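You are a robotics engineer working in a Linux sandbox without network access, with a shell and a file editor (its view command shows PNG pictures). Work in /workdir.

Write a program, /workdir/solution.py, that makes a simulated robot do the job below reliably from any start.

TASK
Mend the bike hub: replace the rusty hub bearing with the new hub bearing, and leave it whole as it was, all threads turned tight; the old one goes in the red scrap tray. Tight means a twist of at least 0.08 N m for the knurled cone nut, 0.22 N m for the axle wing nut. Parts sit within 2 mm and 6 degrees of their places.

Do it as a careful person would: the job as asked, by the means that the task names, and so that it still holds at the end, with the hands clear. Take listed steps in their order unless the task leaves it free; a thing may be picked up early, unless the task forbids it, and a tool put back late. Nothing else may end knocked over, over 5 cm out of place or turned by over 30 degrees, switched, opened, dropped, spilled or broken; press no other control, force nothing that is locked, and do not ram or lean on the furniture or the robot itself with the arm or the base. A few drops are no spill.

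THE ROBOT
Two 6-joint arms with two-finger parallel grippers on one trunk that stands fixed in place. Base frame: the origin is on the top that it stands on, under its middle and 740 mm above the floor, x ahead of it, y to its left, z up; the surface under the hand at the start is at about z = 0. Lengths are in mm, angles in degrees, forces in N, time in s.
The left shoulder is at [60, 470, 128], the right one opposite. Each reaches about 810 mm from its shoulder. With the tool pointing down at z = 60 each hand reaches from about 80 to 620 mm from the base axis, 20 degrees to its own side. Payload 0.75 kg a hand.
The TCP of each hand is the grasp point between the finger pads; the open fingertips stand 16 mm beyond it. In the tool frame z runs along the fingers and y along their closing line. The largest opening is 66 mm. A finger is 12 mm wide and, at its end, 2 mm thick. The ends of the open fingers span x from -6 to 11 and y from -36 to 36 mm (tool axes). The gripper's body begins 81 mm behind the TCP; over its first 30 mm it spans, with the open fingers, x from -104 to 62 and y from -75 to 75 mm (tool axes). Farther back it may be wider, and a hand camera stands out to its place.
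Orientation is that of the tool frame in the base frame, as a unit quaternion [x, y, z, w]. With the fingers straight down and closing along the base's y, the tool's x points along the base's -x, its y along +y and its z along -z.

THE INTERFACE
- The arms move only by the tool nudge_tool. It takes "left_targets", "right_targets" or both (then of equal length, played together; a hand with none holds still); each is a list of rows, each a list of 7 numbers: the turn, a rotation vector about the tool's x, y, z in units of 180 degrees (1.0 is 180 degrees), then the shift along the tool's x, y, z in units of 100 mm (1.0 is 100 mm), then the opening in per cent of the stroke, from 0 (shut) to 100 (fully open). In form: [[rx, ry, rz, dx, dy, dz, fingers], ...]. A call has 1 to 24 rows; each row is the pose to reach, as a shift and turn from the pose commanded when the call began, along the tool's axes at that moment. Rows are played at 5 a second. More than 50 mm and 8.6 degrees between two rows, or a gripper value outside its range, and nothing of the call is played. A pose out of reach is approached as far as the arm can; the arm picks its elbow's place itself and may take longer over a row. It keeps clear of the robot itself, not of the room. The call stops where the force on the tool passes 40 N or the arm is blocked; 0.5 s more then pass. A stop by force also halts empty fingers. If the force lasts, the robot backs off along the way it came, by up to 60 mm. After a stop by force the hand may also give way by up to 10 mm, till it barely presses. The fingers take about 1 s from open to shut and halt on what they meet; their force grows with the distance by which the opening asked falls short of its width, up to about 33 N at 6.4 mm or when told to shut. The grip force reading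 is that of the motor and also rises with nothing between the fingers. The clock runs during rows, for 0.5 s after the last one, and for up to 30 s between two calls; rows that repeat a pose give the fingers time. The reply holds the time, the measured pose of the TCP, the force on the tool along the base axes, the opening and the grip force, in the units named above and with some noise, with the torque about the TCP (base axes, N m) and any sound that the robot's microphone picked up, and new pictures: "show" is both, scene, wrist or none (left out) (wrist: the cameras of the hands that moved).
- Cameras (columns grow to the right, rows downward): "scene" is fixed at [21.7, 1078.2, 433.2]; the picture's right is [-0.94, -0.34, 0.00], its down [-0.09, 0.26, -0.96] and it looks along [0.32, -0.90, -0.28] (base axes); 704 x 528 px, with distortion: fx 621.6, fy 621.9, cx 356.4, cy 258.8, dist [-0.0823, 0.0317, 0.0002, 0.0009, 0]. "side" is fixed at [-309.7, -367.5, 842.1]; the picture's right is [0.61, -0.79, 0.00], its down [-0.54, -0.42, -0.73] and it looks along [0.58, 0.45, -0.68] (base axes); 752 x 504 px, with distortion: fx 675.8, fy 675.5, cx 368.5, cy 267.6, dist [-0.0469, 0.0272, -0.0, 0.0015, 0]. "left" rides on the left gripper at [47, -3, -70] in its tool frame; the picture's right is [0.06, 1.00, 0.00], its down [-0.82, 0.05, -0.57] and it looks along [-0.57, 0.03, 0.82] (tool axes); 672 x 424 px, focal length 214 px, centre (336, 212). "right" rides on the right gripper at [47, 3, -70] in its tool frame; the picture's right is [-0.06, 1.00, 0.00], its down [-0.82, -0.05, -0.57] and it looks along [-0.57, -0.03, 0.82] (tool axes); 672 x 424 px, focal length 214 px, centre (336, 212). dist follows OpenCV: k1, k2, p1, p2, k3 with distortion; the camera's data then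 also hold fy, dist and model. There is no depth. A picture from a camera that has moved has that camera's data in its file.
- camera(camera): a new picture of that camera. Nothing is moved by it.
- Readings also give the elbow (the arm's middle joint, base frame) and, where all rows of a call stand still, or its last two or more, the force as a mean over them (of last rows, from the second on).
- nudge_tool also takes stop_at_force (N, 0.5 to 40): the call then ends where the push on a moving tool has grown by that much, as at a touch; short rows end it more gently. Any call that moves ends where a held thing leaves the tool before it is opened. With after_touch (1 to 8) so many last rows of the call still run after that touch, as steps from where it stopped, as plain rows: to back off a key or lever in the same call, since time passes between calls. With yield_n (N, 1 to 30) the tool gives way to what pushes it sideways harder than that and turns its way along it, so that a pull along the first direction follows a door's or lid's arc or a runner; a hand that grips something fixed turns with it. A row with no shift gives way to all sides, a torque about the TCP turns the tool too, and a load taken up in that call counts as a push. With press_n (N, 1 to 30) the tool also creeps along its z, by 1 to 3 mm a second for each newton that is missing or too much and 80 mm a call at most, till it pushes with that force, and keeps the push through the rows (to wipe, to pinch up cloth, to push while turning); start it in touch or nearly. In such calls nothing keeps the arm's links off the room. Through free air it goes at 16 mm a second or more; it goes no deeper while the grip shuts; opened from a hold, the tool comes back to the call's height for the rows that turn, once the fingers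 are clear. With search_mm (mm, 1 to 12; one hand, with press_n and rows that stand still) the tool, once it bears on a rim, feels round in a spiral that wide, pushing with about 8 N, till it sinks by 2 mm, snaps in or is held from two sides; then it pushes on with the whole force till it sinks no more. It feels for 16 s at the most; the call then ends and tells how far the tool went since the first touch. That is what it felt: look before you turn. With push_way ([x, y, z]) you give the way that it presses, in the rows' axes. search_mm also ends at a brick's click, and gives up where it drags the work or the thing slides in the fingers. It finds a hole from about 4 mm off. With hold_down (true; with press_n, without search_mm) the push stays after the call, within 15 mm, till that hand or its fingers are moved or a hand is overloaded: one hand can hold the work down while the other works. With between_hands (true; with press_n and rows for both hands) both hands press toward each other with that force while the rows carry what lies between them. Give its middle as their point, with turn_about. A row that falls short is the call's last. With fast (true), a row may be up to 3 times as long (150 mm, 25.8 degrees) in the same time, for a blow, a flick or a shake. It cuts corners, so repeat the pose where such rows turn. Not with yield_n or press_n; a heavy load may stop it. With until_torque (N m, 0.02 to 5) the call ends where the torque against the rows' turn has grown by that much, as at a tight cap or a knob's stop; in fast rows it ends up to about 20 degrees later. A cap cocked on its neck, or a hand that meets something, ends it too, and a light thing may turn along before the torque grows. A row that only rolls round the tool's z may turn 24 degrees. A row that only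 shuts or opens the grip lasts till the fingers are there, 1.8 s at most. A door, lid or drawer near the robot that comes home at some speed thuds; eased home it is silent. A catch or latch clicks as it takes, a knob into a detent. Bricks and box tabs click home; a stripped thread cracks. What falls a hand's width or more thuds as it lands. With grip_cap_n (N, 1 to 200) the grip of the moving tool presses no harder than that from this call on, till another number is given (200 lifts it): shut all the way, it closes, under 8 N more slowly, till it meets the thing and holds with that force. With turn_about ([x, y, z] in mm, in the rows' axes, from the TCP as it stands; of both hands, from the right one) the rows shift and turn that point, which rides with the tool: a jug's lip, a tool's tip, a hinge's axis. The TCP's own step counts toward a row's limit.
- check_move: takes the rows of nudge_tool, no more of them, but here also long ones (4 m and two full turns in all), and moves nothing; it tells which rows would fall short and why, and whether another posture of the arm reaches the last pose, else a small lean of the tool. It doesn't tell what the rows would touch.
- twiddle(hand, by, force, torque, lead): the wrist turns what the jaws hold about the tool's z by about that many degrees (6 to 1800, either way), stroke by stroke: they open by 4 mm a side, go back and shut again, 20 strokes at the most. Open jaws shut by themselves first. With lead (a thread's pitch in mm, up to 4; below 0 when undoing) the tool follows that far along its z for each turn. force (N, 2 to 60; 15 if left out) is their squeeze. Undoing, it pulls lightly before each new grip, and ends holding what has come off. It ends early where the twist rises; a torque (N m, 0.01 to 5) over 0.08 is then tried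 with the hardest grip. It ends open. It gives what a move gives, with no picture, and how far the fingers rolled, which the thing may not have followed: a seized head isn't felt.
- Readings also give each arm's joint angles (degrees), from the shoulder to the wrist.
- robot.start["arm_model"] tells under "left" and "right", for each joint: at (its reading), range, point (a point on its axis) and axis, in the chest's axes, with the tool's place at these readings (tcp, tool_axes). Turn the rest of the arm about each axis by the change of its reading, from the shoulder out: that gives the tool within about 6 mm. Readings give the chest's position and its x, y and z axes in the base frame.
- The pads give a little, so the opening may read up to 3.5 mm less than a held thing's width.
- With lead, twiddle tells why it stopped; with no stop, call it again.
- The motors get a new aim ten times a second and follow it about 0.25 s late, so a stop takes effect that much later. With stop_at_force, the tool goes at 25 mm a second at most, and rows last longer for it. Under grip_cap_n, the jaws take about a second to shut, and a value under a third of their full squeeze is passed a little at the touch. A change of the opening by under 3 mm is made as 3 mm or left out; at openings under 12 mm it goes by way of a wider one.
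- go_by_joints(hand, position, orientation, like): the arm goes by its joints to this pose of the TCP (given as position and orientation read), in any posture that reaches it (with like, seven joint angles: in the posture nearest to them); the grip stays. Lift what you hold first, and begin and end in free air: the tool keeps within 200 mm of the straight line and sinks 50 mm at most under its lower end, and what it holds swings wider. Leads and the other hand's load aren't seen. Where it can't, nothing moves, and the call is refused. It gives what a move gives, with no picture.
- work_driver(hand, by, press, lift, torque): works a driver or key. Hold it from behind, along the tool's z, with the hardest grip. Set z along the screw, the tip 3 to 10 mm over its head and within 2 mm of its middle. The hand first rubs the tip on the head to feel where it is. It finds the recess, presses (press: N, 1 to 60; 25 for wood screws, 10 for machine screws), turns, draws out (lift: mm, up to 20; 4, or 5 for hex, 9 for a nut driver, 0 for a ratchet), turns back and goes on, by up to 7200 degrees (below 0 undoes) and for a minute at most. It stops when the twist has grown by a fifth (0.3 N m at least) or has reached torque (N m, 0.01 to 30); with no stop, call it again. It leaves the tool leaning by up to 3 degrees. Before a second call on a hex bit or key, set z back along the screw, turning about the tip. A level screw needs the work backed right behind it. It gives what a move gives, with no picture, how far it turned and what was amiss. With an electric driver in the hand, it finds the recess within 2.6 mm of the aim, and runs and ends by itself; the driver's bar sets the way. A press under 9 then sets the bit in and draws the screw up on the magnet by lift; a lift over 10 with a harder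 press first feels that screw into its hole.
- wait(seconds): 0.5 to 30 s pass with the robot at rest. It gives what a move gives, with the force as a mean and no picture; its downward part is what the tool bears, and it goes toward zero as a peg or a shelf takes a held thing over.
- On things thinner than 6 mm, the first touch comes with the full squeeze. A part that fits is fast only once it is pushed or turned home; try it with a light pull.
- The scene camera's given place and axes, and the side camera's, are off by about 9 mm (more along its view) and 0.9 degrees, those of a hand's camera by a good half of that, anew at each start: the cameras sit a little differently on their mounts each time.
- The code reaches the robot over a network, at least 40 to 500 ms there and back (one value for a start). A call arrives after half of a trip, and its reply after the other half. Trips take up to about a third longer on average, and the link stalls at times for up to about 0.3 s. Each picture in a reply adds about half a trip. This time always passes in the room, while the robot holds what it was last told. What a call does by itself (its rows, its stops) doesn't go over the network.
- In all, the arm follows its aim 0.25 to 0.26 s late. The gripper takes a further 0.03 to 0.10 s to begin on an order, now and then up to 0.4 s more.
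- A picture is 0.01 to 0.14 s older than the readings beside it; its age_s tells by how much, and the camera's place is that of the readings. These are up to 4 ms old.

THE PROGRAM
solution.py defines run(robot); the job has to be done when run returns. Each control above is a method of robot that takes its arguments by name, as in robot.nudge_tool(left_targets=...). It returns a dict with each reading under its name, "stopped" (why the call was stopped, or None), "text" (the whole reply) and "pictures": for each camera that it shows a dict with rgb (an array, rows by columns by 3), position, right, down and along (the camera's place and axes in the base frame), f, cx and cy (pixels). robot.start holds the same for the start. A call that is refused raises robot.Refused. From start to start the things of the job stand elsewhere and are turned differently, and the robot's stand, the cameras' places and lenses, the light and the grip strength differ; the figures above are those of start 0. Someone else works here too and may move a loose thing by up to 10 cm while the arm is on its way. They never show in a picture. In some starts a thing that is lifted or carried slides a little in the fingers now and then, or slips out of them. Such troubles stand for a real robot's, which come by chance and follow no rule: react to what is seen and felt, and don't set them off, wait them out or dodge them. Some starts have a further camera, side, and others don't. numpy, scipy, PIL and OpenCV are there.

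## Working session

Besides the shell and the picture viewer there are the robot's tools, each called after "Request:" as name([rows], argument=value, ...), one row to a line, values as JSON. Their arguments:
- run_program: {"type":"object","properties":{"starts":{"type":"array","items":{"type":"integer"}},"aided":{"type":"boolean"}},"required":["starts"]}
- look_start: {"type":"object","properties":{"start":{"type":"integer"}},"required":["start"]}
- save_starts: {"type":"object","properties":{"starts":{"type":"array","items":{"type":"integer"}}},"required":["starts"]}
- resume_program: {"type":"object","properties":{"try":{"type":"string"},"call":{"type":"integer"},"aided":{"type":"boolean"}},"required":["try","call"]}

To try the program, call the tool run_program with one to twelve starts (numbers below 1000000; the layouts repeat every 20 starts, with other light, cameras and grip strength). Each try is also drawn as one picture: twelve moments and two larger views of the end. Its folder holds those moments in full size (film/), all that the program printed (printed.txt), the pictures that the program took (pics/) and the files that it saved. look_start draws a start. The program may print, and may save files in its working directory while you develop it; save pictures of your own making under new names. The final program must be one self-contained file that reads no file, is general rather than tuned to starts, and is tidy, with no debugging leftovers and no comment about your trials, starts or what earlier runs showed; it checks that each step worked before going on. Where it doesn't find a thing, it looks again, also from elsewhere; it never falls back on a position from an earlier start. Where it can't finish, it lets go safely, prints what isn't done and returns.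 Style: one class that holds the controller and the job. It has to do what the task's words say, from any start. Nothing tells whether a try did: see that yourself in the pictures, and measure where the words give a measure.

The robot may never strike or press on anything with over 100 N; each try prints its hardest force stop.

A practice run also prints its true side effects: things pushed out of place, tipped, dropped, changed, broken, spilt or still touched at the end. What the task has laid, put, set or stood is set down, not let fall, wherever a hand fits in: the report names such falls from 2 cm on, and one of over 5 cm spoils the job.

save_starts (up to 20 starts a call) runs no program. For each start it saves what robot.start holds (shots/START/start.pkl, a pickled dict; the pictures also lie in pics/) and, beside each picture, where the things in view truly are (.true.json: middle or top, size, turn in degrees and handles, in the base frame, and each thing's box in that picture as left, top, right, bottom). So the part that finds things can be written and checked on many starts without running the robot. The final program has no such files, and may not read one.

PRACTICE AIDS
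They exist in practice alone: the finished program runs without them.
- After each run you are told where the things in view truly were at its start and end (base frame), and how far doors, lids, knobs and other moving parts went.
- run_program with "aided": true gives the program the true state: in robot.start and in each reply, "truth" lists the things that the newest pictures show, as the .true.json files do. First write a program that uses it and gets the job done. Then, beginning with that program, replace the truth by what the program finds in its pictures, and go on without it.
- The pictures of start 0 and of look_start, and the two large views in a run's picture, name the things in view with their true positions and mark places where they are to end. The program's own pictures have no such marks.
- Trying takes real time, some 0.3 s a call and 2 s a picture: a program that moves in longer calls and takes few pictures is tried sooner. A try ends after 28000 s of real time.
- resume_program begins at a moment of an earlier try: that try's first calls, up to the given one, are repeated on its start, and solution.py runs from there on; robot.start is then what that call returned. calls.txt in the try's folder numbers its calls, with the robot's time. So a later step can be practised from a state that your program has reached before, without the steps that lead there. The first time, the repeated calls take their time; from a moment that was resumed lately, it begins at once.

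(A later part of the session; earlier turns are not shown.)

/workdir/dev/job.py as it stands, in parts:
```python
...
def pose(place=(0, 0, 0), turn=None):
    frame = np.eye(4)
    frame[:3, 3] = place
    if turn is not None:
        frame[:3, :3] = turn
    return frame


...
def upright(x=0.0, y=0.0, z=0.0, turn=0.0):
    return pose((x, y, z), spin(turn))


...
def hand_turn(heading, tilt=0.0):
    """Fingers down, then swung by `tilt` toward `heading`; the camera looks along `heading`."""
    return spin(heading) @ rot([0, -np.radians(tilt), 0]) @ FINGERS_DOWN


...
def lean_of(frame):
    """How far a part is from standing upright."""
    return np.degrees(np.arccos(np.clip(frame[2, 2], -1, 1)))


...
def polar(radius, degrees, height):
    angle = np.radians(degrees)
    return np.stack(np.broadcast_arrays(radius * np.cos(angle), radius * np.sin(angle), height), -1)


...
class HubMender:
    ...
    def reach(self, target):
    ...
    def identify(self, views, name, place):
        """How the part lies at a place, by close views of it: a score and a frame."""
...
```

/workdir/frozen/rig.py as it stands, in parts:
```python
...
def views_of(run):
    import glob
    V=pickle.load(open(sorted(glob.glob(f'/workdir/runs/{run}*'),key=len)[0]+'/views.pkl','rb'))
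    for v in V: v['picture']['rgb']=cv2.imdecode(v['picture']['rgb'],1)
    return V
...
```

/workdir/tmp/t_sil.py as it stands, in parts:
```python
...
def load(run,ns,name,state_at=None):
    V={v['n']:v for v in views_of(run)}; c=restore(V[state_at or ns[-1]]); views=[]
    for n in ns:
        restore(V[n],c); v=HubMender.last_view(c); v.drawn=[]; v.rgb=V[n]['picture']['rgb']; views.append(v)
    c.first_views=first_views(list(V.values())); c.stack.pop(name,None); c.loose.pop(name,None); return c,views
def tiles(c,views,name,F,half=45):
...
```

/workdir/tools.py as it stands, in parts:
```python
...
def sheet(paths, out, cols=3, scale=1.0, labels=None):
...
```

View /workdir/runs/041_start101/film.png

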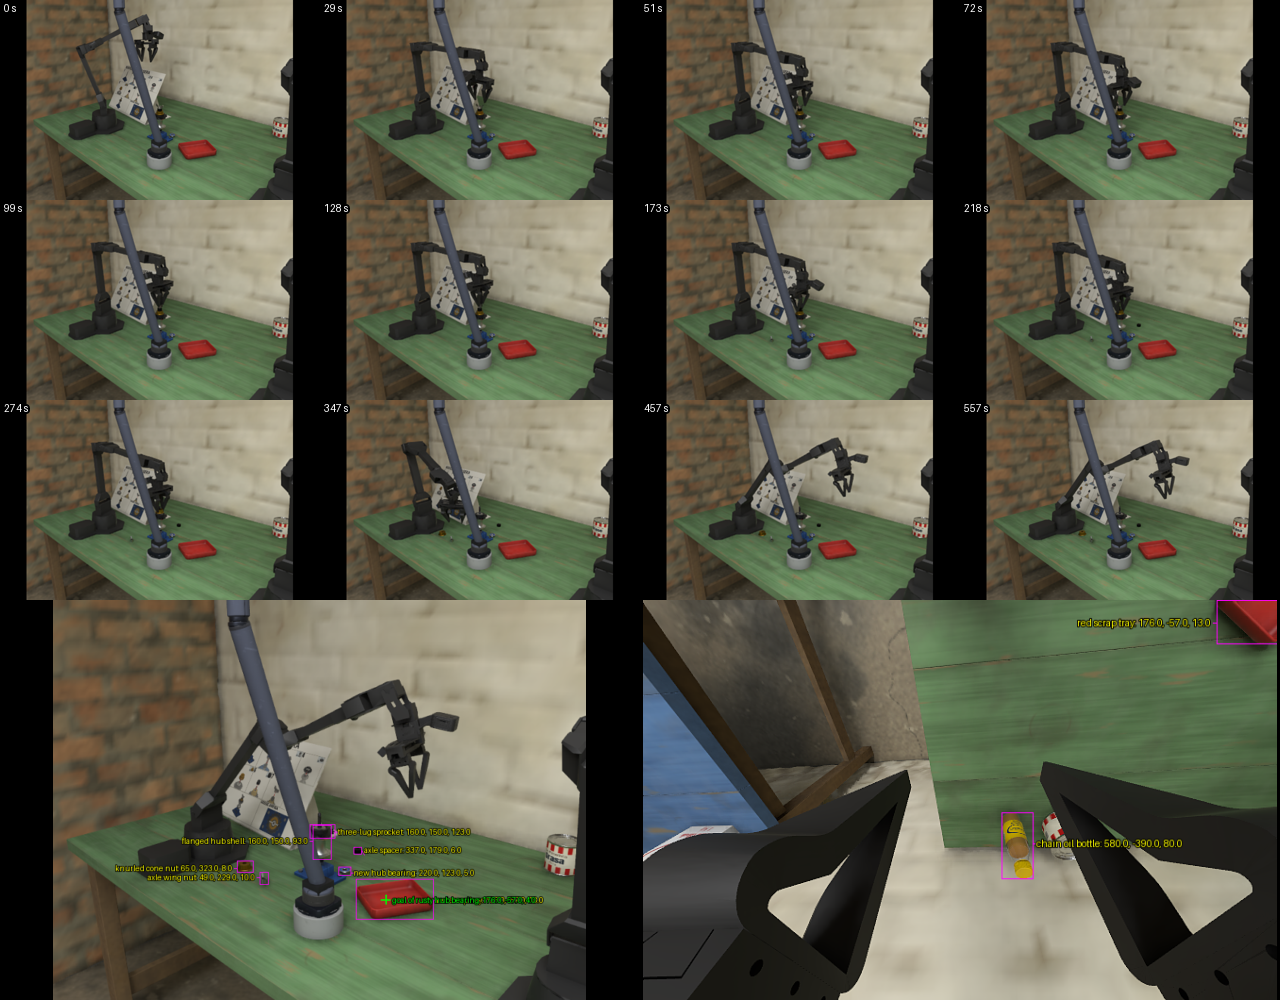

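```bash
cd /workdir; sed -n '/^\[87\]/,/^\[255\] MARK/p' runs/041_start111/notes.txt | cut -c1-150 | grep -v "^.*match" | head -50; awk '$1>=84 && $1<=246' runs/041_start111/trace.txt | grep -v check_move | cut -c1-110 | head -50; cat show.py
```

```text
[87] TROUBLE wing stopped in row 14 (left hand): the held thing left the tool; the commanded pose is now the measured one
[91] calibrate [ 0.06  0.01 -0.03  0.01  0.05 -0.  ] 0.87
[94] calibrate [ 0.03 -0.    0.11 -0.01 -0.02  0.07] 0.87
[117] lay wing [50.17 17.09 38.02] [0.17 0.13 0.1  0.14 0.07] 11.92 26.94
[117] lay wing [204.98  67.27  58.59] [-0.04 -0.08 -0.   -0.03 -0.06] 30.68 46.02
[117] lay wing [ 86.24 320.42  85.42] [0.36 0.32 0.37 0.41 0.08] 145.50 67.42
[117] lay wing [156. 148.  37.] [ 0.    0.    0.    0.   -0.03] 0.00 27.50
[117] lay wing [75.9  77.99  9.44] [ 0.21  0.24  0.21 -0.03  0.21] 49.58 -5.42
[117] lay wing [185.08 174.53 182.4 ] [0.22 0.2  0.2  0.19 0.19] 112.23 173.35
[117] lay wing [180. 176.   5.] [-0.13 -0.11 -0.1  -0.13 -0.06] 0.00 -4.50
[235] lay wing [65.38 70.41  4.35] [0.2  0.28 0.28 0.12 0.19] 136.30 -8.68
[235] edges [0.   0.43] [ 0.37 -0.36  0.    0.  ]
[235] identified wing [64.83 71.21  7.24] 120.00 0.24 0.28
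[241] lay wing [194.03 183.26 142.43] [0.15 0.07 0.07 0.1  0.25] 64.37 130.55
[241] edges [0. 0.] [ 0.    0.   -6.04 -9.7 ]
[241] identified wing [194.03 183.26 142.43] 64.37 0.22 0.25
[241] MARK remove wing 241 t 235.60 wall 209 cpu 19
[241] grip wing -87.34 41.17 30.00 44.50 6.04
[244] TROUBLE wing stopped in row 5 (left hand): the force on the tool passed its limit at 40 N (the readings are from after the stop); the commanded 
[248] calibrate [ 0.17  0.38 -0.25  0.02  0.03  0.01] 0.84
[251] calibrate [-0.22 -0.19  0.24 -0.03  0.02  0.02] 0.85
[255] lay wing [343.56 119.82  48.55] [ 0.2   0.18  0.2   0.17 -0.01] 25.23 36.28
[255] lay wing [268.64 517.73   3.08] [0.42 0.41 0.26 0.28 0.27] 29.95 -9.46
[255] lay wing [366.13 120.91  58.02] [0.14 0.18 0.19 0.11 0.14] 140.66 41.34
[255] lay wing [246.48 392.92  73.16] [0.21 0.19 0.27 0.2  0.13] 169.49 60.63
[255] lay wing [ 553.9  -263.84   37.01] [0.07 0.06 0.07 0.12 0.  ] 41.41 24.18
[255] lay wing [ 563.72 -280.32   45.02] [0.12 0.08 0.07 0.1  0.03] 180.00 35.52
[255] lay wing [ 607.28 -263.99   29.01] [0.14 0.09 0.07 0.14 0.14] 156.87 13.21
[255] lay wing [258.23 467.29  23.01] [0.26 0.32 0.27 0.38 0.41] 139.41 4.44
[255] edges [0.39 0.61] [-10.45   5.34   0.     0.  ]
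[255] identified wing [258.23 467.29  18.57] 139.41 0.15 0.41
[255] MARK remove wing 255 t 261.60 wall 230 cpu 24
84 nudge_tool t=151.0 w=121 {'left_targets': 1, 'show': 'wrist'} p=[161.6, 154.2, 192.3] F=[1.2, -2.1, -5.6] M
85 nudge_tool t=152.5 w=122 {'left_targets': 4} p=[161.9, 153.4, 209.3] F=[0.6, -2.0, -7.1] M=[-0.32, -0.2, 0.
86 nudge_tool t=153.3 w=123 {'left_targets': 1, 'show': 'wrist'} p=[161.9, 153.3, 209.5] F=[0.4, -1.1, -6.5] M
87 nudge_tool t=157.6 w=127 {'left_targets': 24} p=[116.2, 172.3, 219.1] F=[-0.8, 2.5, -3.1] M=[-0.32, -0.21, 
88 nudge_tool t=159.1 w=128 {'left_targets': 2} p=[116.3, 172.0, 219.0] F=[1.2, -5.0, 3.6] M=[0.33, 0.15, -0.0
89 nudge_tool t=160.7 w=129 {'left_targets': 5} p=[118.6, 171.9, 257.5] F=[-3.0, 8.3, -6.3] M=[-0.36, -0.17, 0
90 nudge_tool t=163.5 w=131 {'left_targets': 11} p=[144.1, 205.6, 216.2] F=[1.0, -7.9, 5.3] M=[0.16, 0.16, 0.0
91 nudge_tool t=164.4 w=132 {'left_targets': 1, 'show': 'wrist'} p=[144.1, 205.7, 216.1] F=[0.9, -6.6, 3.5] M=
93 nudge_tool t=168.5 w=134 {'left_targets': 16} p=[110.0, 157.8, 214.9] F=[1.7, 7.7, -3.3] M=[-0.12, 0.16, -0
94 nudge_tool t=169.5 w=135 {'left_targets': 1, 'show': 'wrist'} p=[110.0, 157.6, 215.0] F=[0.3, 8.4, -4.6] M=
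111 nudge_tool t=177.2 w=142 {'left_targets': 24} p=[153.7, 180.9, 241.6] F=[1.1, -0.6, -6.5] M=[-0.36, -0.21,
112 nudge_tool t=180.2 w=143 {'left_targets': 12} p=[116.7, 172.7, 253.0] F=[0.2, 1.5, -6.2] M=[-0.24, -0.16, 
113 nudge_tool t=181.0 w=145 {'left_targets': 1, 'show': 'wrist'} p=[116.7, 172.6, 253.2] F=[0.1, 2.2, -5.0] M
114 nudge_tool t=185.0 w=147 {'left_targets': 16} p=[116.1, 172.2, 250.4] F=[0.9, -3.1, 4.8] M=[0.38, -0.05, -
115 nudge_tool t=185.8 w=147 {'left_targets': 1, 'show': 'wrist'} p=[116.0, 172.2, 250.0] F=[0.1, -3.8, 4.1] M
116 nudge_tool t=189.9 w=150 {'left_targets': 16} p=[116.4, 172.7, 250.5] F=[0.2, 0.8, -5.2] M=[-0.37, -0.06, 
117 nudge_tool t=190.8 w=151 {'left_targets': 1, 'show': 'wrist'} p=[116.4, 172.7, 250.6] F=[0.4, 0.0, -4.3] M
228 nudge_tool t=215.9 w=194 {'left_targets': 24} p=[66.5, 73.7, 82.2] F=[0.2, -1.1, 4.8] M=[0.31, 0.03, 0.01]
229 nudge_tool t=216.7 w=194 {'left_targets': 1} p=[66.3, 74.3, 81.4] F=[-0.1, -2.9, 3.8] M=[0.38, 0.02, 0.03]
230 nudge_tool t=217.5 w=195 {'left_targets': 1, 'show': 'wrist'} p=[66.3, 74.4, 81.3] F=[-0.5, -1.7, 4.2] M=[
233 nudge_tool t=223.3 w=199 {'left_targets': 24} p=[65.9, 77.5, 162.2] F=[-0.7, 0.1, 3.4] M=[0.31, 0.11, -0.0
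234 nudge_tool t=224.8 w=200 {'left_targets': 4} p=[65.9, 75.8, 80.3] F=[0.8, -0.1, 4.7] M=[0.38, 0.07, 0.01] 
235 nudge_tool t=225.6 w=200 {'left_targets': 1, 'show': 'wrist'} p=[65.9, 75.9, 80.1] F=[0.1, -0.8, 5.4] M=[0
238 nudge_tool t=230.8 w=204 {'left_targets': 16} p=[157.0, 189.9, 232.1] F=[-0.1, -8.6, 5.6] M=[0.32, 0.16, 0
239 nudge_tool t=231.6 w=206 {'left_targets': 1, 'show': 'wrist'} p=[157.0, 189.9, 232.0] F=[0.6, -8.0, 3.9] M
240 nudge_tool t=234.8 w=207 {'left_targets': 12} p=[160.3, 151.2, 233.7] F=[-1.1, 10.2, -4.7] M=[-0.35, 0.1, 
241 nudge_tool t=235.6 w=208 {'left_targets': 1, 'show': 'wrist'} p=[160.3, 151.1, 233.8] F=[-0.5, 8.6, -3.3] 
242 nudge_tool t=241.1 w=212 {'left_targets': 19} p=[188.3, 176.7, 188.4] F=[-1.0, -1.5, 4.2] M=[0.34, -0.13, 
243 nudge_tool t=241.9 w=213 {'left_targets': 1, 'show': 'wrist'} p=[188.3, 176.7, 188.3] F=[-1.2, -0.1, 3.8] 
244 nudge_tool t=243.9 w=214 {'left_targets': 5} p=[195.3, 174.0, 179.8] F=[0.1, -2.0, 1.0] M=[0.09, 0.01, 0.0
245 nudge_tool t=244.8 w=215 {'left_targets': 2} p=[195.3, 174.1, 179.8] F=[0.9, -2.4, 0.4] M=[0.11, -0.03, -0
246 nudge_tool t=246.5 w=216 {'left_targets': 5} p=[194.6, 174.4, 216.8] F=[0.8, -2.4, -6.4] M=[-0.36, 0.09, -
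import sys; sys.path.insert(0,'/workdir/dev')
from rig import *; from tools import sheet
V=views_of(sys.argv[1]); print([v['n'] for v in V])
sel=sys.argv[2] if len(sys.argv)>2 else 'all'
if '-' in sel: a,b=map(int,sel.split('-')); V=[v for v in V if a<=v['n']<=b]
elif sel!='all': V=[v for v in V if v['n'] in [int(a) for a in sel.split(',')]]
sc=float(sys.argv[3]) if len(sys.argv)>3 else 2
box=(0,0,672,424) if len(sys.argv)>4 and sys.argv[4]=='full' else tuple(int(a) for a in sys.argv[4].split(',')) if len(sys.argv)>4 else (216,20,456,280)
sheet([overlay(v['picture']['rgb'],[] if len(sys.argv)>5 else v['drawn'],sc,box) for v in V],'tmp/a.png',max(1,min(len(V),int(1950/((box[2]-box[0])*sc)))),labels=[v['n'] for v in V])
```

```bash
cd /workdir; python3 show.py 041_start111 113,115,117,230,235,239,241,243 0.72 full nodots; awk '$1>=95 && $1<=228' runs/041_start111/trace.txt | grep check_move | cut -c1-330 | awk 'NR%22==1'
```

```text
[0, 2, 4, 6, 8, 10, 12, 14, 18, 84, 86, 91, 94, 113, 115, 117, 230, 235, 239, 241, 243, 248, 251, 253, 255, 260, 262, 264, 268, 272, 278, 280, 282, 286, 290, 294, 296, 298, 302, 306, 310, 316, 318, 320, 324, 328, 334, 336, 338, 342, 346]
95 check_move {'stopped': None, 'text': 'left hand would fall short: row 13 (row 13: joint 6 at its end (1 is at the shoulder); short by 1.0 mm and 80.0 degrees; another posture of the arm reaches the last pose)', 'left hand would fall short': 'row 13 (row 13: joint 6 at its end (1 is at the shoulder); short by 1.0 mm and 80.0 d
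124 check_move {'stopped': None, 'text': 'left hand would fall short: row 15, 16, 17, 18, 19, 20, 21, 22 (row 15: joint 6 at its end (1 is at the shoulder); short by 9.0 mm and 105.0 degrees; another posture of the arm reaches the last pose)', 'left hand would fall short': 'row 15, 16, 17, 18, 19, 20, 21, 22 (row 15: joint 6 at 
146 check_move {'stopped': None, 'text': 'left hand would fall short: row 12, 13, 14, 15, 16, 17, 18, 19, 20 (row 12: joint 6 at its end (1 is at the shoulder); short by 3.0 mm and 128.0 degrees; another posture of the arm reaches the last pose)', 'left hand would fall short': 'row 12, 13, 14, 15, 16, 17, 18, 19, 20 (row 12: joi
168 check_move {'stopped': None, 'text': 'left hand would fall short: row 14, 15, 16, 17, 18, 19, 20 (row 14: joint 6 at its end (1 is at the shoulder); short by 4.0 mm and 114.0 degrees; another posture of the arm reaches the last pose)', 'left hand would fall short': 'row 14, 15, 16, 17, 18, 19, 20 (row 14: joint 6 at its end 
190 check_move {'stopped': None, 'text': 'left hand would fall short: row 13, 14, 15, 16 (row 13: joint 6 at its end (1 is at the shoulder); short by 3.0 mm and 105.0 degrees; another posture of the arm reaches the last pose)', 'left hand would fall short': 'row 13, 14, 15, 16 (row 13: joint 6 at its end (1 is at the shoulder); 
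212 check_move {'stopped': None, 'text': 'left hand would fall short: row 14, 15, 16, 17, 18, 19, 20, 21, 22, 23 (row 14: joint 6 at its end (1 is at the shoulder); short by 3.0 mm and 114.0 degrees; another posture of the arm reaches the last pose)', 'left hand would fall short': 'row 14, 15, 16, 17, 18, 19, 20, 21, 22, 23 (row
```

View /workdir/tmp/a.png

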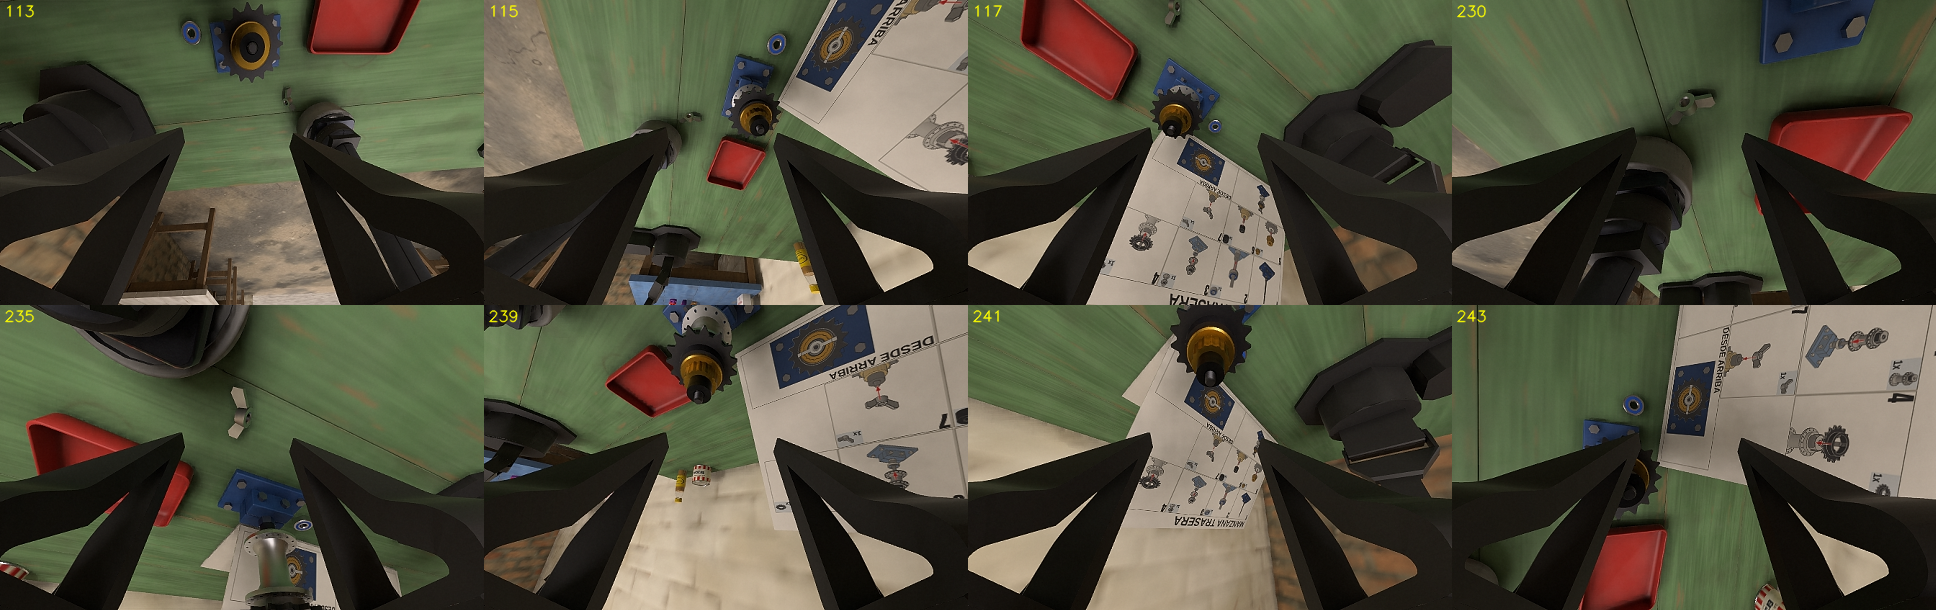

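```bash
cd /workdir; awk '$1>=224 && $1<=232' runs/041_start101/trace.txt | cut -c1-420; grep -h "set down" runs/04*/notes.txt | awk '{$1="";print}' | sed 's/\.[0-9]*//g' | cut -c1-60 | paste - - - | column -t -s$'\t'; cat tmp/t_sil.py
```

```text
224 nudge_tool t=291.0 w=250 {'left_targets': 24} p=[151.0, 244.1, 221.3] F=[2.9, -8.5, 1.9] M=[-0.14, -0.17, -0.01] gap=29.1,32.9 q=[70.9, -21.0, 0.0, 112.7, -3.4, 89.6, -12.9] []
225 nudge_tool t=295.1 w=255 {'left_targets': 18} p=[138.0, 284.9, 58.3] F=[0.3, -0.9, 5.2] M=[0.37, 0.04, -0.05] gap=29.1,33.6 q=[70.0, -18.8, 0.0, 144.1, -3.5, 55.8, -95.9] []
226 nudge_tool t=295.9 w=256 {'left_targets': 1, 'show': 'wrist'} p=[137.9, 285.0, 58.2] F=[0.4, -1.5, 4.1] M=[0.39, 0.03, -0.03] gap=29.1,33.7 q=[70.0, -18.7, 0.0, 144.1, -3.5, 55.8, -95.9] []
227 nudge_tool t=297.3 w=257 {'left_targets': 4} p=[137.5, 282.7, 26.6] F=[1.1, -1.6, 4.6] M=[0.35, 0.17, 0.1] gap=29.1,33.1 q=[70.7, -12.7, 0.0, 146.5, -4.3, 48.1, -94.6] []
228 nudge_tool t=298.9 w=259 {'left_targets': 5} p=[137.0, 283.5, 18.0] F=[-2.7, 5.9, 32.3] M=[0.16, 0.06, -0.02] gap=29.1,32.6 q=[70.4, -11.3, 0.0, 147.5, -4.0, 45.6, -95.3] []
229 nudge_tool t=299.7 w=260 {'left_targets': 2} p=[136.5, 285.3, 16.3] F=[-0.6, 2.9, -4.6] M=[-0.3, -0.01, 0.01] gap=40.0,0.1 q=[70.3, -11.2, 0.0, 147.9, -3.9, 45.2, -95.2] ['stopped in row 2 (left hand): the force on the tool passed its limit at 40 N (the readings are from after the stop); the commanded pose is now the measured one']
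230 nudge_tool t=300.9 w=260 {'left_targets': 2} p=[136.3, 285.6, 16.4] F=[0.2, -1.2, -4.9] M=[0.07, -0.02, 0.01] gap=44.2,0.0 q=[70.3, -11.2, 0.0, 147.8, -3.9, 45.4, -95.6] []
231 nudge_tool t=302.6 w=261 {'left_targets': 5} p=[137.8, 285.0, 58.3] F=[0.3, -0.1, -9.1] M=[-0.31, -0.16, -0.09] gap=44.2,0.1 q=[70.2, -18.3, 0.0, 143.8, -3.7, 56.4, -96.3] []
232 nudge_tool t=304.9 w=263 {'left_targets': 9} p=[141.7, 281.4, 243.7] F=[-2.3, 3.4, -6.6] M=[-0.25, -0.18, 0.02] gap=65.9,0.0 q=[70.0, -27.8, 0.0, 113.7, -3.6, 96.1, -108.3] []
import sys; sys.path.insert(0,'/workdir/dev')
from rig import *; from tools import sheet
def load(run,ns,name,state_at=None):
    V={v['n']:v for v in views_of(run)}; c=restore(V[state_at or ns[-1]]); views=[]
    for n in ns:
        restore(V[n],c); v=HubMender.last_view(c); v.drawn=[]; v.rgb=V[n]['picture']['rgb']; views.append(v)
    c.first_views=first_views(list(V.values())); c.stack.pop(name,None); c.loose.pop(name,None); return c,views
def tiles(c,views,name,F,half=45):
    out=[]
    for v in views:
        ev=c.evidence(v,name); fr=c.in_camera(v,F); m=project(v,apply(fr,PARTS[name].middle))
        a=cv2.resize(cv2.getRectSubPix(np.ascontiguousarray(v.rgb[...,::-1]),(2*half,2*half),tuple(m)),(200,200),interpolation=cv2.INTER_CUBIC)
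        b=cv2.resize(np.dstack([((cv2.getRectSubPix(ev,(2*half,2*half),tuple(m))+1)*120).astype(np.uint8)]*3),(200,200))
        for l in PARTS[name].lumps:
            cv2.polylines(b,[cv2.convexHull(((project(v,apply(fr,l))-m+half)*100/half).astype(np.int32))],True,(0,0,255),1)
        out.append(np.vstack([a,b]))
    return out
if __name__=='__main__':
    T=[]
    for run,ns,name in (('032_start14',[184,188,190,200,202],'sprocket'),('032_start19',[166,168,170],'cone'),('032_start11',[234,236,238,240],'shell')):
        c,views=load(run,ns,name); t=time.time(); print(run,np.array(c.likely_places(views,name)).tolist(),time.time()-t)
        fits=c.spot_part(views,name); print(time.time()-t); T+=tiles(c,views,name,fits[0][1],55)
    sheet(T,'tmp/a.png',6)bash: column: command not found
```

```bash
cd /workdir; cat > tmp/t_reach.py <<'EOF'
import sys; sys.path.insert(0,'/workdir/tmp')
from t_sil import *
c,views=load('041_start101',[247],'cone'); c.quiet=True
print(c.limits, c.pivots[0])
for r in (120,140,160,180,200,230,260,600,640,680,720,760):
    out=[]
    for tilt in (0,-15,-30,-45,15,30,45):
        p=c.pivots[0]*[1,1,0]+polar(r,-70,21); j=c.reach(pose(p,hand_turn(-70,tilt)))
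        out.append('%d:%s'%(tilt,'-' if j is None else '%d/%d'%(j[2],j[4])))
    print(r,out)
import matplotlib
EOF
python3 tmp/t_reach.py 2>&1 | grep -v "matplotlib\|Traceback\|File"; cat > tmp/t_map.py <<'EOF'
import sys; sys.path.insert(0,'/workdir/tmp')
from t_sil import *
T=[]
for run,n in (('041_start101',247),('041_start111',117)):
    c,views=load(run,[n],'cone')
    h=cv2.applyColorMap(np.clip(c.heights*0.88,0,255).astype(np.uint8)[::-1,::-1],cv2.COLORMAP_JET); T.append(cv2.resize(h,None,fx=3,fy=3,interpolation=0))
sheet(T,'tmp/a.png',2)
EOF
python3 tmp/t_map.py; sed -n '/^\[229\]/,/^\[267\] MARK/p' runs/041_start101/notes.txt | cut -c1-120
```

```text
[[-175.  175.]
 [-104.   70.]
 [   2.  178.]
 [-175.  175.]
 [-105.  126.]
 [-175.  175.]] [ 60.  469.9  80. ]
120 ['0:162/51', '-15:154/59', '-30:147/68', '-45:140/78', '15:170/44', '30:-', '45:-']
140 ['0:159/48', '-15:151/59', '-30:143/69', '-45:136/80', '15:168/39', '30:-', '45:-']
160 ['0:156/47', '-15:147/59', '-30:139/70', '-45:131/81', '15:165/35', '30:174/23', '45:-']
180 ['0:152/46', '-15:143/59', '-30:135/71', '-45:127/83', '15:162/32', '30:172/17', '45:-']
200 ['0:149/45', '-15:139/59', '-30:130/73', '-45:122/85', '15:158/30', '30:168/13', '45:-']
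230 ['0:143/45', '-15:133/61', '-30:124/75', '-45:115/88', '15:153/29', '30:-', '45:-']
260 ['0:137/46', '-15:127/62', '-30:117/78', '-45:108/92', '15:148/28', '30:-', '45:-']
600 ['0:-', '-15:-', '-30:-', '-45:-', '15:58/60', '30:78/34', '45:-']
640 ['0:-', '-15:-', '-30:-', '-45:-', '15:33/73', '30:63/41', '45:80/14']
680 ['0:-', '-15:-', '-30:-', '-45:-', '15:-', '30:42/51', '45:65/22']
720 ['0:-', '-15:-', '-30:-', '-45:-', '15:-', '30:-', '45:45/32']
760 ['0:-', '-15:-', '-30:-', '-45:-', '15:-', '30:-', '45:-']
[229] TROUBLE cone stopped in row 2 (left hand): the force on the tool passed its limit at 40 N (the readings are from a
[237] lay cone [133.31 279.13   1.92] [0.57 0.33 0.43 0.49] 36.00 -15.74
[237] lay cone [ 556.41 -348.64   44.99] [0.09 0.14 0.11 0.08] 68.85 23.91
[237] lay cone [ 547.37 -341.76   44.99] [0.07 0.12 0.11 0.09] 88.82 25.13
[237] lay cone [ 60. 232.  13.] [-0.2  -0.08 -0.2  -0.18] 90.00 -6.72
[237] lay cone [175.95 111.94 101.02] [-0.06 -0.04 -0.05 -0.08] 140.91 85.85
[237] lay cone [208. 184.   5.] [-0.12 -0.2  -0.12 -0.26] 90.84 -14.64
[237] lay cone [160. 180. 165.] [-0.07 -0.06 -0.07 -0.08] 137.86 149.48
[247] lay cone [135.   277.75   7.5 ] [-0.25 -0.33 -0.25 -0.47] 77.63 -13.37
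[247] match cone [139.17 281.78  -0.03] 0.00 [ 0.17  0.03 -0.03 -0.    0.    0.  ] 0.01 0.00
[247] match cone [134.95 281.83  -0.01] -0.00 [-0.05  0.08 -0.01 -0.   -0.   -0.  ] 0.03 0.00
[247] match cone [130.27 278.61   0.02] -0.00 [ 0.28 -0.14  0.02  0.    0.    0.  ] 0.03 0.00
[247] edges [0. 0. 0.] [ 0.    0.   -4.22  0.04 -8.89 -3.17]
[247] identified cone [135.   277.75   7.5 ] 0.00 0.57 -0.25
[247] lay cone [ 596.51 -411.73   16.56] [0.21 0.36 0.25 0.28] 59.30 -4.22
[247] match cone [ 602.93 -416.59    0.  ] 0.00 [0. 0. 0. 0. 0. 0.] 0.00 0.00
[247] match cone [ 599.49 -411.94    0.15] -0.00 [-0.45 -0.35  0.15  0.02  0.01 -0.  ] 0.60 1.00
[247] match cone [ 602.93 -416.59    0.  ] 0.00 [0. 0. 0. 0. 0. 0.] 0.00 0.00
[247] edges [0.  0.6 0. ] [ 3.45 -4.65  0.    0.    3.45 -4.65]
[247] identified cone [ 615.48 -430.89   16.55] 111.00 0.14 0.36
[247] MARK remove cone 247 t 348.80 wall 304 cpu 19
[247] TROUBLE cone the cone nut is out of reach
[267] lay cone [ 582.39 -391.01   24.54] [0.21 0.47 0.4  0.44] 40.95 5.97
[267] lay cone [347.97 179.98   4.99] [-0.12 -0.17 -0.12 -0.25] 108.00 -12.13
[267] lay cone [ 73.67 322.04  13.  ] [0.29 0.31 0.23 0.28] 42.83 -5.89
[267] lay cone [ 575.99 -272.02   21.01] [-0.2  -0.07 -0.18 -0.1 ] 88.08 1.07
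[267] lay cone [217.83 115.4   29.19] [-0.34 -0.19 -0.34 -0.2 ] 90.00 9.47
[267] lay cone [61.16 47.76 13.93] [-0.13 -0.07 -0.12 -0.2 ] 89.24 -5.87
[267] lay cone [180.05 149.75 134.06] [-0.04 -0.03 -0.04 -0.05] 88.08 114.13
[267] lay cone [ 580.64 -389.67   26.89] [0.22 0.48 0.39 0.44] 65.64 5.83
[267] match cone [ 585.88 -393.54    2.81] -0.00 [ 3.33 -3.27  2.81  0.03  0.01 -0.  ] 0.56 1.00
[267] match cone [ 577.55 -385.28    0.  ] -0.00 [0. 0. 0. 0. 0. 0.] 0.00 0.00
[267] match cone [ 577.55 -385.28    0.  ] 0.00 [0. 0. 0. 0. 0. 0.] 0.00 0.00
[267] match cone [ 585.46 -393.95    2.21] -0.00 [ 2.91 -3.67  2.21  0.05  0.05  0.  ] 0.65 1.00
[267] match cone [ 577.55 -385.28    0.  ] 0.00 [0. 0. 0. 0. 0. 0.] 0.00 0.00
[267] match cone [ 585.59 -392.18    2.05] -0.00 [ 3.05 -1.9   2.05  0.02  0.03  0.  ] 0.62 1.00
[267] edges [0.56 0.   0.   0.65 0.   0.62] [ 0.42  0.41 -7.91  8.67 -7.91  8.67  0.    0.   -7.91  8.67  0.14  1.77]
[267] identified cone [ 586.4  -389.89   16.55] 111.00 0.47 0.48
[267] MARK remove cone 267 t 381.00 wall 345 cpu 31
```

View /workdir/tmp/a.png

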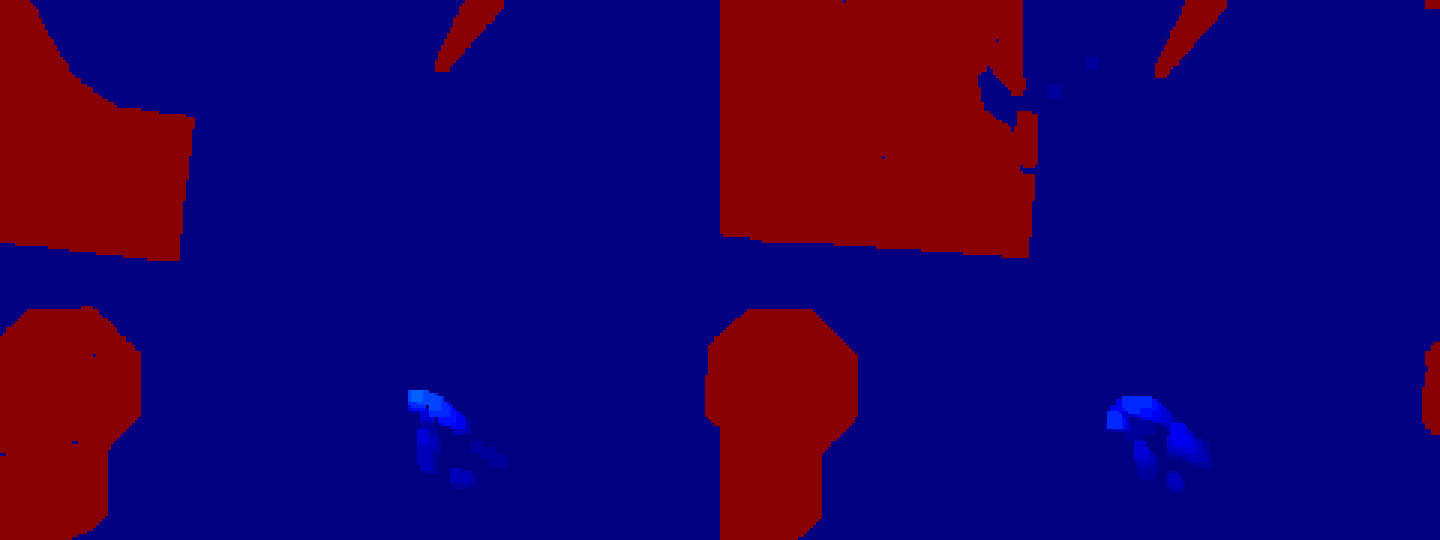

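```bash
cd /workdir; for s in 103 109 100; do echo == $s; sed -n '/MARK remove old/,/MARK install new/p' runs/041_start$s/notes.txt | grep -E "twist|TROUBLE|grip|set down|match old|held" | sed 's/  */ /g' | cut -c1-105 | head -24; done; sed -n '/MARK install wing/,$p' runs/041_start107/notes.txt | grep -v calibrate | sed 's/  */ /g' | cut -c1-125 | head -32
```

```text
== 103
[231] grip old -45.00 38.00 45.74
[234] match old [151.49 97.93 55.92] -0.00 [-0.92 0.88 0.92 -0.02 -0.01 -0. ] 0.82 0.88
[239] twist 9.22 17.00 8.00 [3.4, 4.7, -10.3]
[240] twist 19.34 29.00 12.00 [2.1, 5.7, -15.2]
[241] twist 29.94 41.00 12.00 [1.5, 8.5, -13.3]
[242] twist 41.48 53.00 12.00 [1.4, 7.7, -15.9]
[243] twist 51.76 65.00 12.00 [1.8, 8.6, -16.1]
[244] TROUBLE old stopped in row 9 (left hand): the held thing left the tool; the commanded pose is now t
[249] match old [151.52 99. 98.92] -0.00 [ 0.72 0.74 0.92 -0.02 -0. -0. ] 0.98 0.92
[254] grip old 30.00 38.00 49.51
[257] match old [150.51 96.96 97.76] 0.00 [-0.3 -0.29 -1.17 -0.02 0.02 -0. ] 0.96 0.88
[262] twist 8.98 17.00 8.00 [4.2, 11.8, -15.8]
[263] twist 17.02 25.00 8.00 [3.3, 11.5, -17.3]
[264] twist 23.31 30.60 5.60 [3.7, 12.0, -15.4]
[265] twist 29.03 36.20 5.60 [3.9, 12.3, -15.6]
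[266] twist 34.72 41.80 5.60 [3.7, 13.6, -15.5]
[267] twist 49.30 47.40 5.60 [0.8, 11.8, -2.5]
[269] held old [ 5.72 0.42 11.32] [-0.41 0.25 -1.35 -0.46 0.79 0. ] 0.79 28.10
[273] held old [ 5.55 -0.46 11.94] [ 0.48 -0.26 -1.74 -0.42 0.84 -0. ] 0.92 28.10
[273] held wide [ 2.89 0.07 16.54] [ 4.5 2.64 -3.74 0.19 -0.85 -0. ] 0.85
[275] set down old [ 146.53 -182.71 8. ] 0.38 [0.5, -0.4, 4.0]
[278] match old [ 147.32 -181.54 11.64] -59.73 [ 1.79 -0.33 -0.06 -0.05 0.03 -0. ] 0.32 0.25
[286] match old [ 146.24 -179.45 2.55] -0.00 [-0.26 -1.92 -1.45 0.08 0.01 0. ] 0.91 1.00
[286] match old [ 146.69 -179.58 3.98] -0.00 [ 0.19 -1.04 -0.02 0.02 0. 0. ] 0.88 1.00
== 109
[201] grip old -45.00 38.00 54.84
[204] match old [173.51 107.32 55.92] -0.00 [-0.26 0.1 0.92 0.02 0.02 -0. ] 0.98 0.88
[210] twist 9.36 17.00 8.00 [0.6, 7.8, -9.7]
[211] twist 18.92 29.00 12.00 [1.1, 6.3, -14.8]
[212] twist 30.41 41.00 12.00 [1.1, 5.0, -16.0]
[213] TROUBLE old stopped in row 13 (left hand): the held thing left the tool; the commanded pose is now 
[217] match old [172.93 107.22 81.84] -0.00 [ 0.89 0.67 0.84 -0.03 0.01 -0. ] 1.00 0.92
[222] grip old 30.00 38.00 61.88
[225] match old [172.15 106.13 81.51] 0.00 [ 0.11 0.58 -0.33 -0.07 0.07 -0. ] 0.70 0.83
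[230] twist 7.75 17.00 8.00 [2.2, 7.6, -15.9]
[231] twist 15.45 25.00 8.00 [2.7, 7.8, -16.4]
[232] twist 21.58 30.60 5.60 [2.6, 9.5, -14.3]
[233] twist 27.58 36.20 5.60 [3.0, 8.8, -15.0]
[234] twist 33.22 41.80 5.60 [1.9, 9.8, -13.4]
[235] twist 38.58 47.40 5.60 [1.8, 10.9, -14.2]
[236] twist 44.18 53.00 5.60 [2.8, 8.6, -16.1]
[237] twist 48.74 57.00 4.00 [0.2, 12.3, -12.9]
[238] twist 53.53 61.00 4.00 [1.6, 11.3, -13.6]
[239] twist 63.71 65.00 4.00 [-0.3, 13.2, -2.5]
[241] held old [ 5.97 0.42 13.05] [-0.17 0.38 -1.69 -1.28 0.68 0. ] 0.86 28.50
[241] held wide [ 6.13 0.32 12.99] [-0.26 0.21 -1.75 -2.27 1.53 0.03] 0.83
[246] held old [ 5.94 -0.21 12.92] [ 0.1 -0.19 -1.58 -0.85 0.41 0. ] 0.88 28.50
[246] held wide [ 4.55 -0.04 15.9 ] [ 2.55 1.42 -3.07 -0.75 -0.81 -0. ] 0.93
[248] set down old [ 174.74 -176.16 6.83] 0.83 [-1.4, 2.7, 4.6]
== 100
[207] grip old -30.00 38.00 56.01
[209] match old [252.48 101.25 55.99] -0.00 [-0.93 0.57 0.99 0. 0.05 -0. ] 0.89 0.83
[216] twist 11.56 17.00 8.00 [2.6, 3.6, -10.5]
[217] twist 22.14 29.00 12.00 [4.0, 2.3, -14.5]
[218] twist 33.81 41.00 12.00 [2.1, 3.7, -14.5]
[219] twist 44.29 53.00 12.00 [0.0, 7.1, -12.6]
[220] TROUBLE old stopped in row 17 (left hand): the held thing left the tool; the commanded pose is now 
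[224] match old [252.42 100.81 98.46] -0.00 [ 0.57 0.89 1.46 -0.04 0. -0. ] 1.00 0.92
[226] grip old 30.00 38.00 86.65
[228] match old [251.89 99.51 97.96] 0.00 [ 0.04 0.58 -0.5 -0.06 0.08 0. ] 0.63 0.83
[233] twist 7.95 17.00 8.00 [0.0, 12.3, -13.5]
[234] twist 15.84 25.00 8.00 [-0.2, 12.8, -14.2]
[235] twist 23.48 33.00 8.00 [-1.4, 12.5, -14.1]
[236] twist 32.28 41.00 8.00 [0.5, 11.7, -13.7]
[237] twist 48.17 49.00 8.00 [-2.2, 13.9, -3.2]
[239] held old [ 3.45 -0.28 11.97] [ 0.25 -0.18 0.28 -0.17 0.31 -0. ] 0.45 28.80
[239] held wide [ 4.41 0.16 18.09] [ 2.64 1.71 -5.14 0.03 -0.78 -0. ] 0.93
[242] held old [ 4.5 -0.16 18.16] [ 0.13 -0.29 -0.11 -0.31 -0.12 -0. ] 0.90 28.60
[244] set down old [ 247.3 -185.91 1.82] 0.48 [-0.9, 4.1, -1.7]
[247] match old [ 245.9 -179.4 4.81] -120.36 [ 0.69 0.29 -2.32 -0.08 0.12 0. ] 0.67 1.00
[502] MARK install wing 502 t 772.90 wall 800 cpu 28
[502] grip wing -90.03 0.00 0.00 15.20 19.87
[504] match wing [ 79.25 212.78 0.32] -89.80 [-0.38 -0.5 -0.07 -0.01 0.04 0.23] 0.89 1.00
[506] match wing [ 78.95 213.08 0.26] -89.62 [-0.31 -0.3 -0.07 -0.02 0.07 0.17] 0.88 1.00
[510] held wing [-0.61 0.1 17.08] [-0.07 0.1 0.17 -0.22 0.34 -0.06] 0.87 15.60
[513] held wing [-0.57 0.13 17.16] [-0.11 0.13 0.09 -0.01 0.8 0.18] 0.86 15.60
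[515] held wing [-0.63 0.13 17.31] [-0.06 0.13 -0.05 -0. 0.86 0.16] 0.87 15.60
[515] aimed [0.14 0.34] 169.01 0.59
[516] feel [ 0.45 -0.2 ] 165.59 [0.8, -0.9, 6.4] 15.60 0
[517] feel [-0.2 -0.27] 163.20 [-1.7, 1.6, 8.6] 15.60 0
[518] feel [-0.16 -0.2 ] 163.21 [1.3, -1.9, 14.6] 15.60 0
[519] feel [-0.31 -0.22] 163.18 [-0.8, 0.9, 12.5] 15.60 0
[520] started [ -0.12 -0.2 162.08] -161.70 0.03 [-0.7, 2.0, 9.3] None
[521] pull 3 2.02 [-1.5, 3.7, -13.8] 15.30
[522] pull 6 4.61 [-0.5, 2.1, -14.6] 14.40
[523] pull 9 6.52 [-1.5, 1.9, -13.4] 13.80
[524] held wing [ 1.32 0.04 17.64] [-2.01 0.03 -0.37 0.13 -1.36 0.69] 0.49 12.30
[524] held wide [ 8.68 -0.1 13.67] [-9.33 -0.15 3.65 -0.2 18.3 0.31] 0.78
[524] TROUBLE wing the thread of the wing nut did not take
[525] TROUBLE wing stopped in row 3 (left hand): the held thing left the tool; the commanded pose is now the measured one
[529] match wing [206.39 149.98 162.52] 131.01 [-0.04 0.35 0.02 0.03 -0.07 2.18] 0.92 1.00
[529] MARK install wing 529 t 824.20 wall 848 cpu 29
[531] match wing [206.43 149.09 162.57] 133.73 [-0.03 0.18 0.05 -0.01 -0.02 -2.28] 0.86 1.00
[537] screw 161.90 [ -0.33 0.02 179.86] -161.00 0.00 [1.7, -5.0, 10.1] 15.60 True
[543] screw 161.28 [ -0.36 -0.16 180.69] -161.70 0.03 [-1.3, 4.1, 0.6] 15.30 True
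[548] screw 160.65 [ -0.67 0.2 178.53] -161.20 0.04 [2.3, -5.9, 7.8] 15.60 True
[553] screw 160.03 [ -0.12 -0.17 180.41] -161.90 0.00 [0.7, -4.6, 0.2] 15.00 True
[558] screw 159.41 [ -0.22 0.13 178.54] -161.40 0.05 [0.2, -0.4, 0.7] 15.30 True
[562] screw 158.79 [ -0.23 0.14 178.14] -161.40 0.06 [0.7, -2.0, -0.7] 15.30 True
[566] screw 158.16 [ -0.3 0.04 177.28] -161.30 0.06 [2.5, -5.6, 1.0] 15.30 True
[570] screw 157.54 [ -0.04 0.11 176.85] -161.60 0.01 [3.2, -6.2, 2.0] 15.30 True
[574] screw 156.92 [ 0.18 -0.33 176.63] -161.10 0.00 [2.8, -5.6, 0.8] 15.00 True
```

```bash
cd /workdir; cat > tmp/t_w.py <<'EOF'
import sys; sys.path.insert(0,'/workdir/tmp')
from t_sil import *
c,views=load('041_start111',[113,115,117,230,235],'wing'); c.quiet=True
s,f=c.identify(views[3:],'wing',np.array([70,75,7.])); print(s,lean_of(f))
T=tiles(c,views[:3],'wing',f,30)+tiles(c,views[3:],'wing',f,55)
c,views=load('041_start101',[267],'cone')
V=[v['n'] for v in views_of('041_start101') if 247<=v['n']<=267]; print(V)
c,views=load('041_start101',V,'cone'); c.quiet=True
T+=tiles(c,views[:6],'cone',upright(68,318),50)
sheet(T,'tmp/a.png',6)
EOF
python3 tmp/t_w.py
```

```text
0.28010735660791397 98.0
[247, 251, 253, 255, 259, 263, 267]
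```

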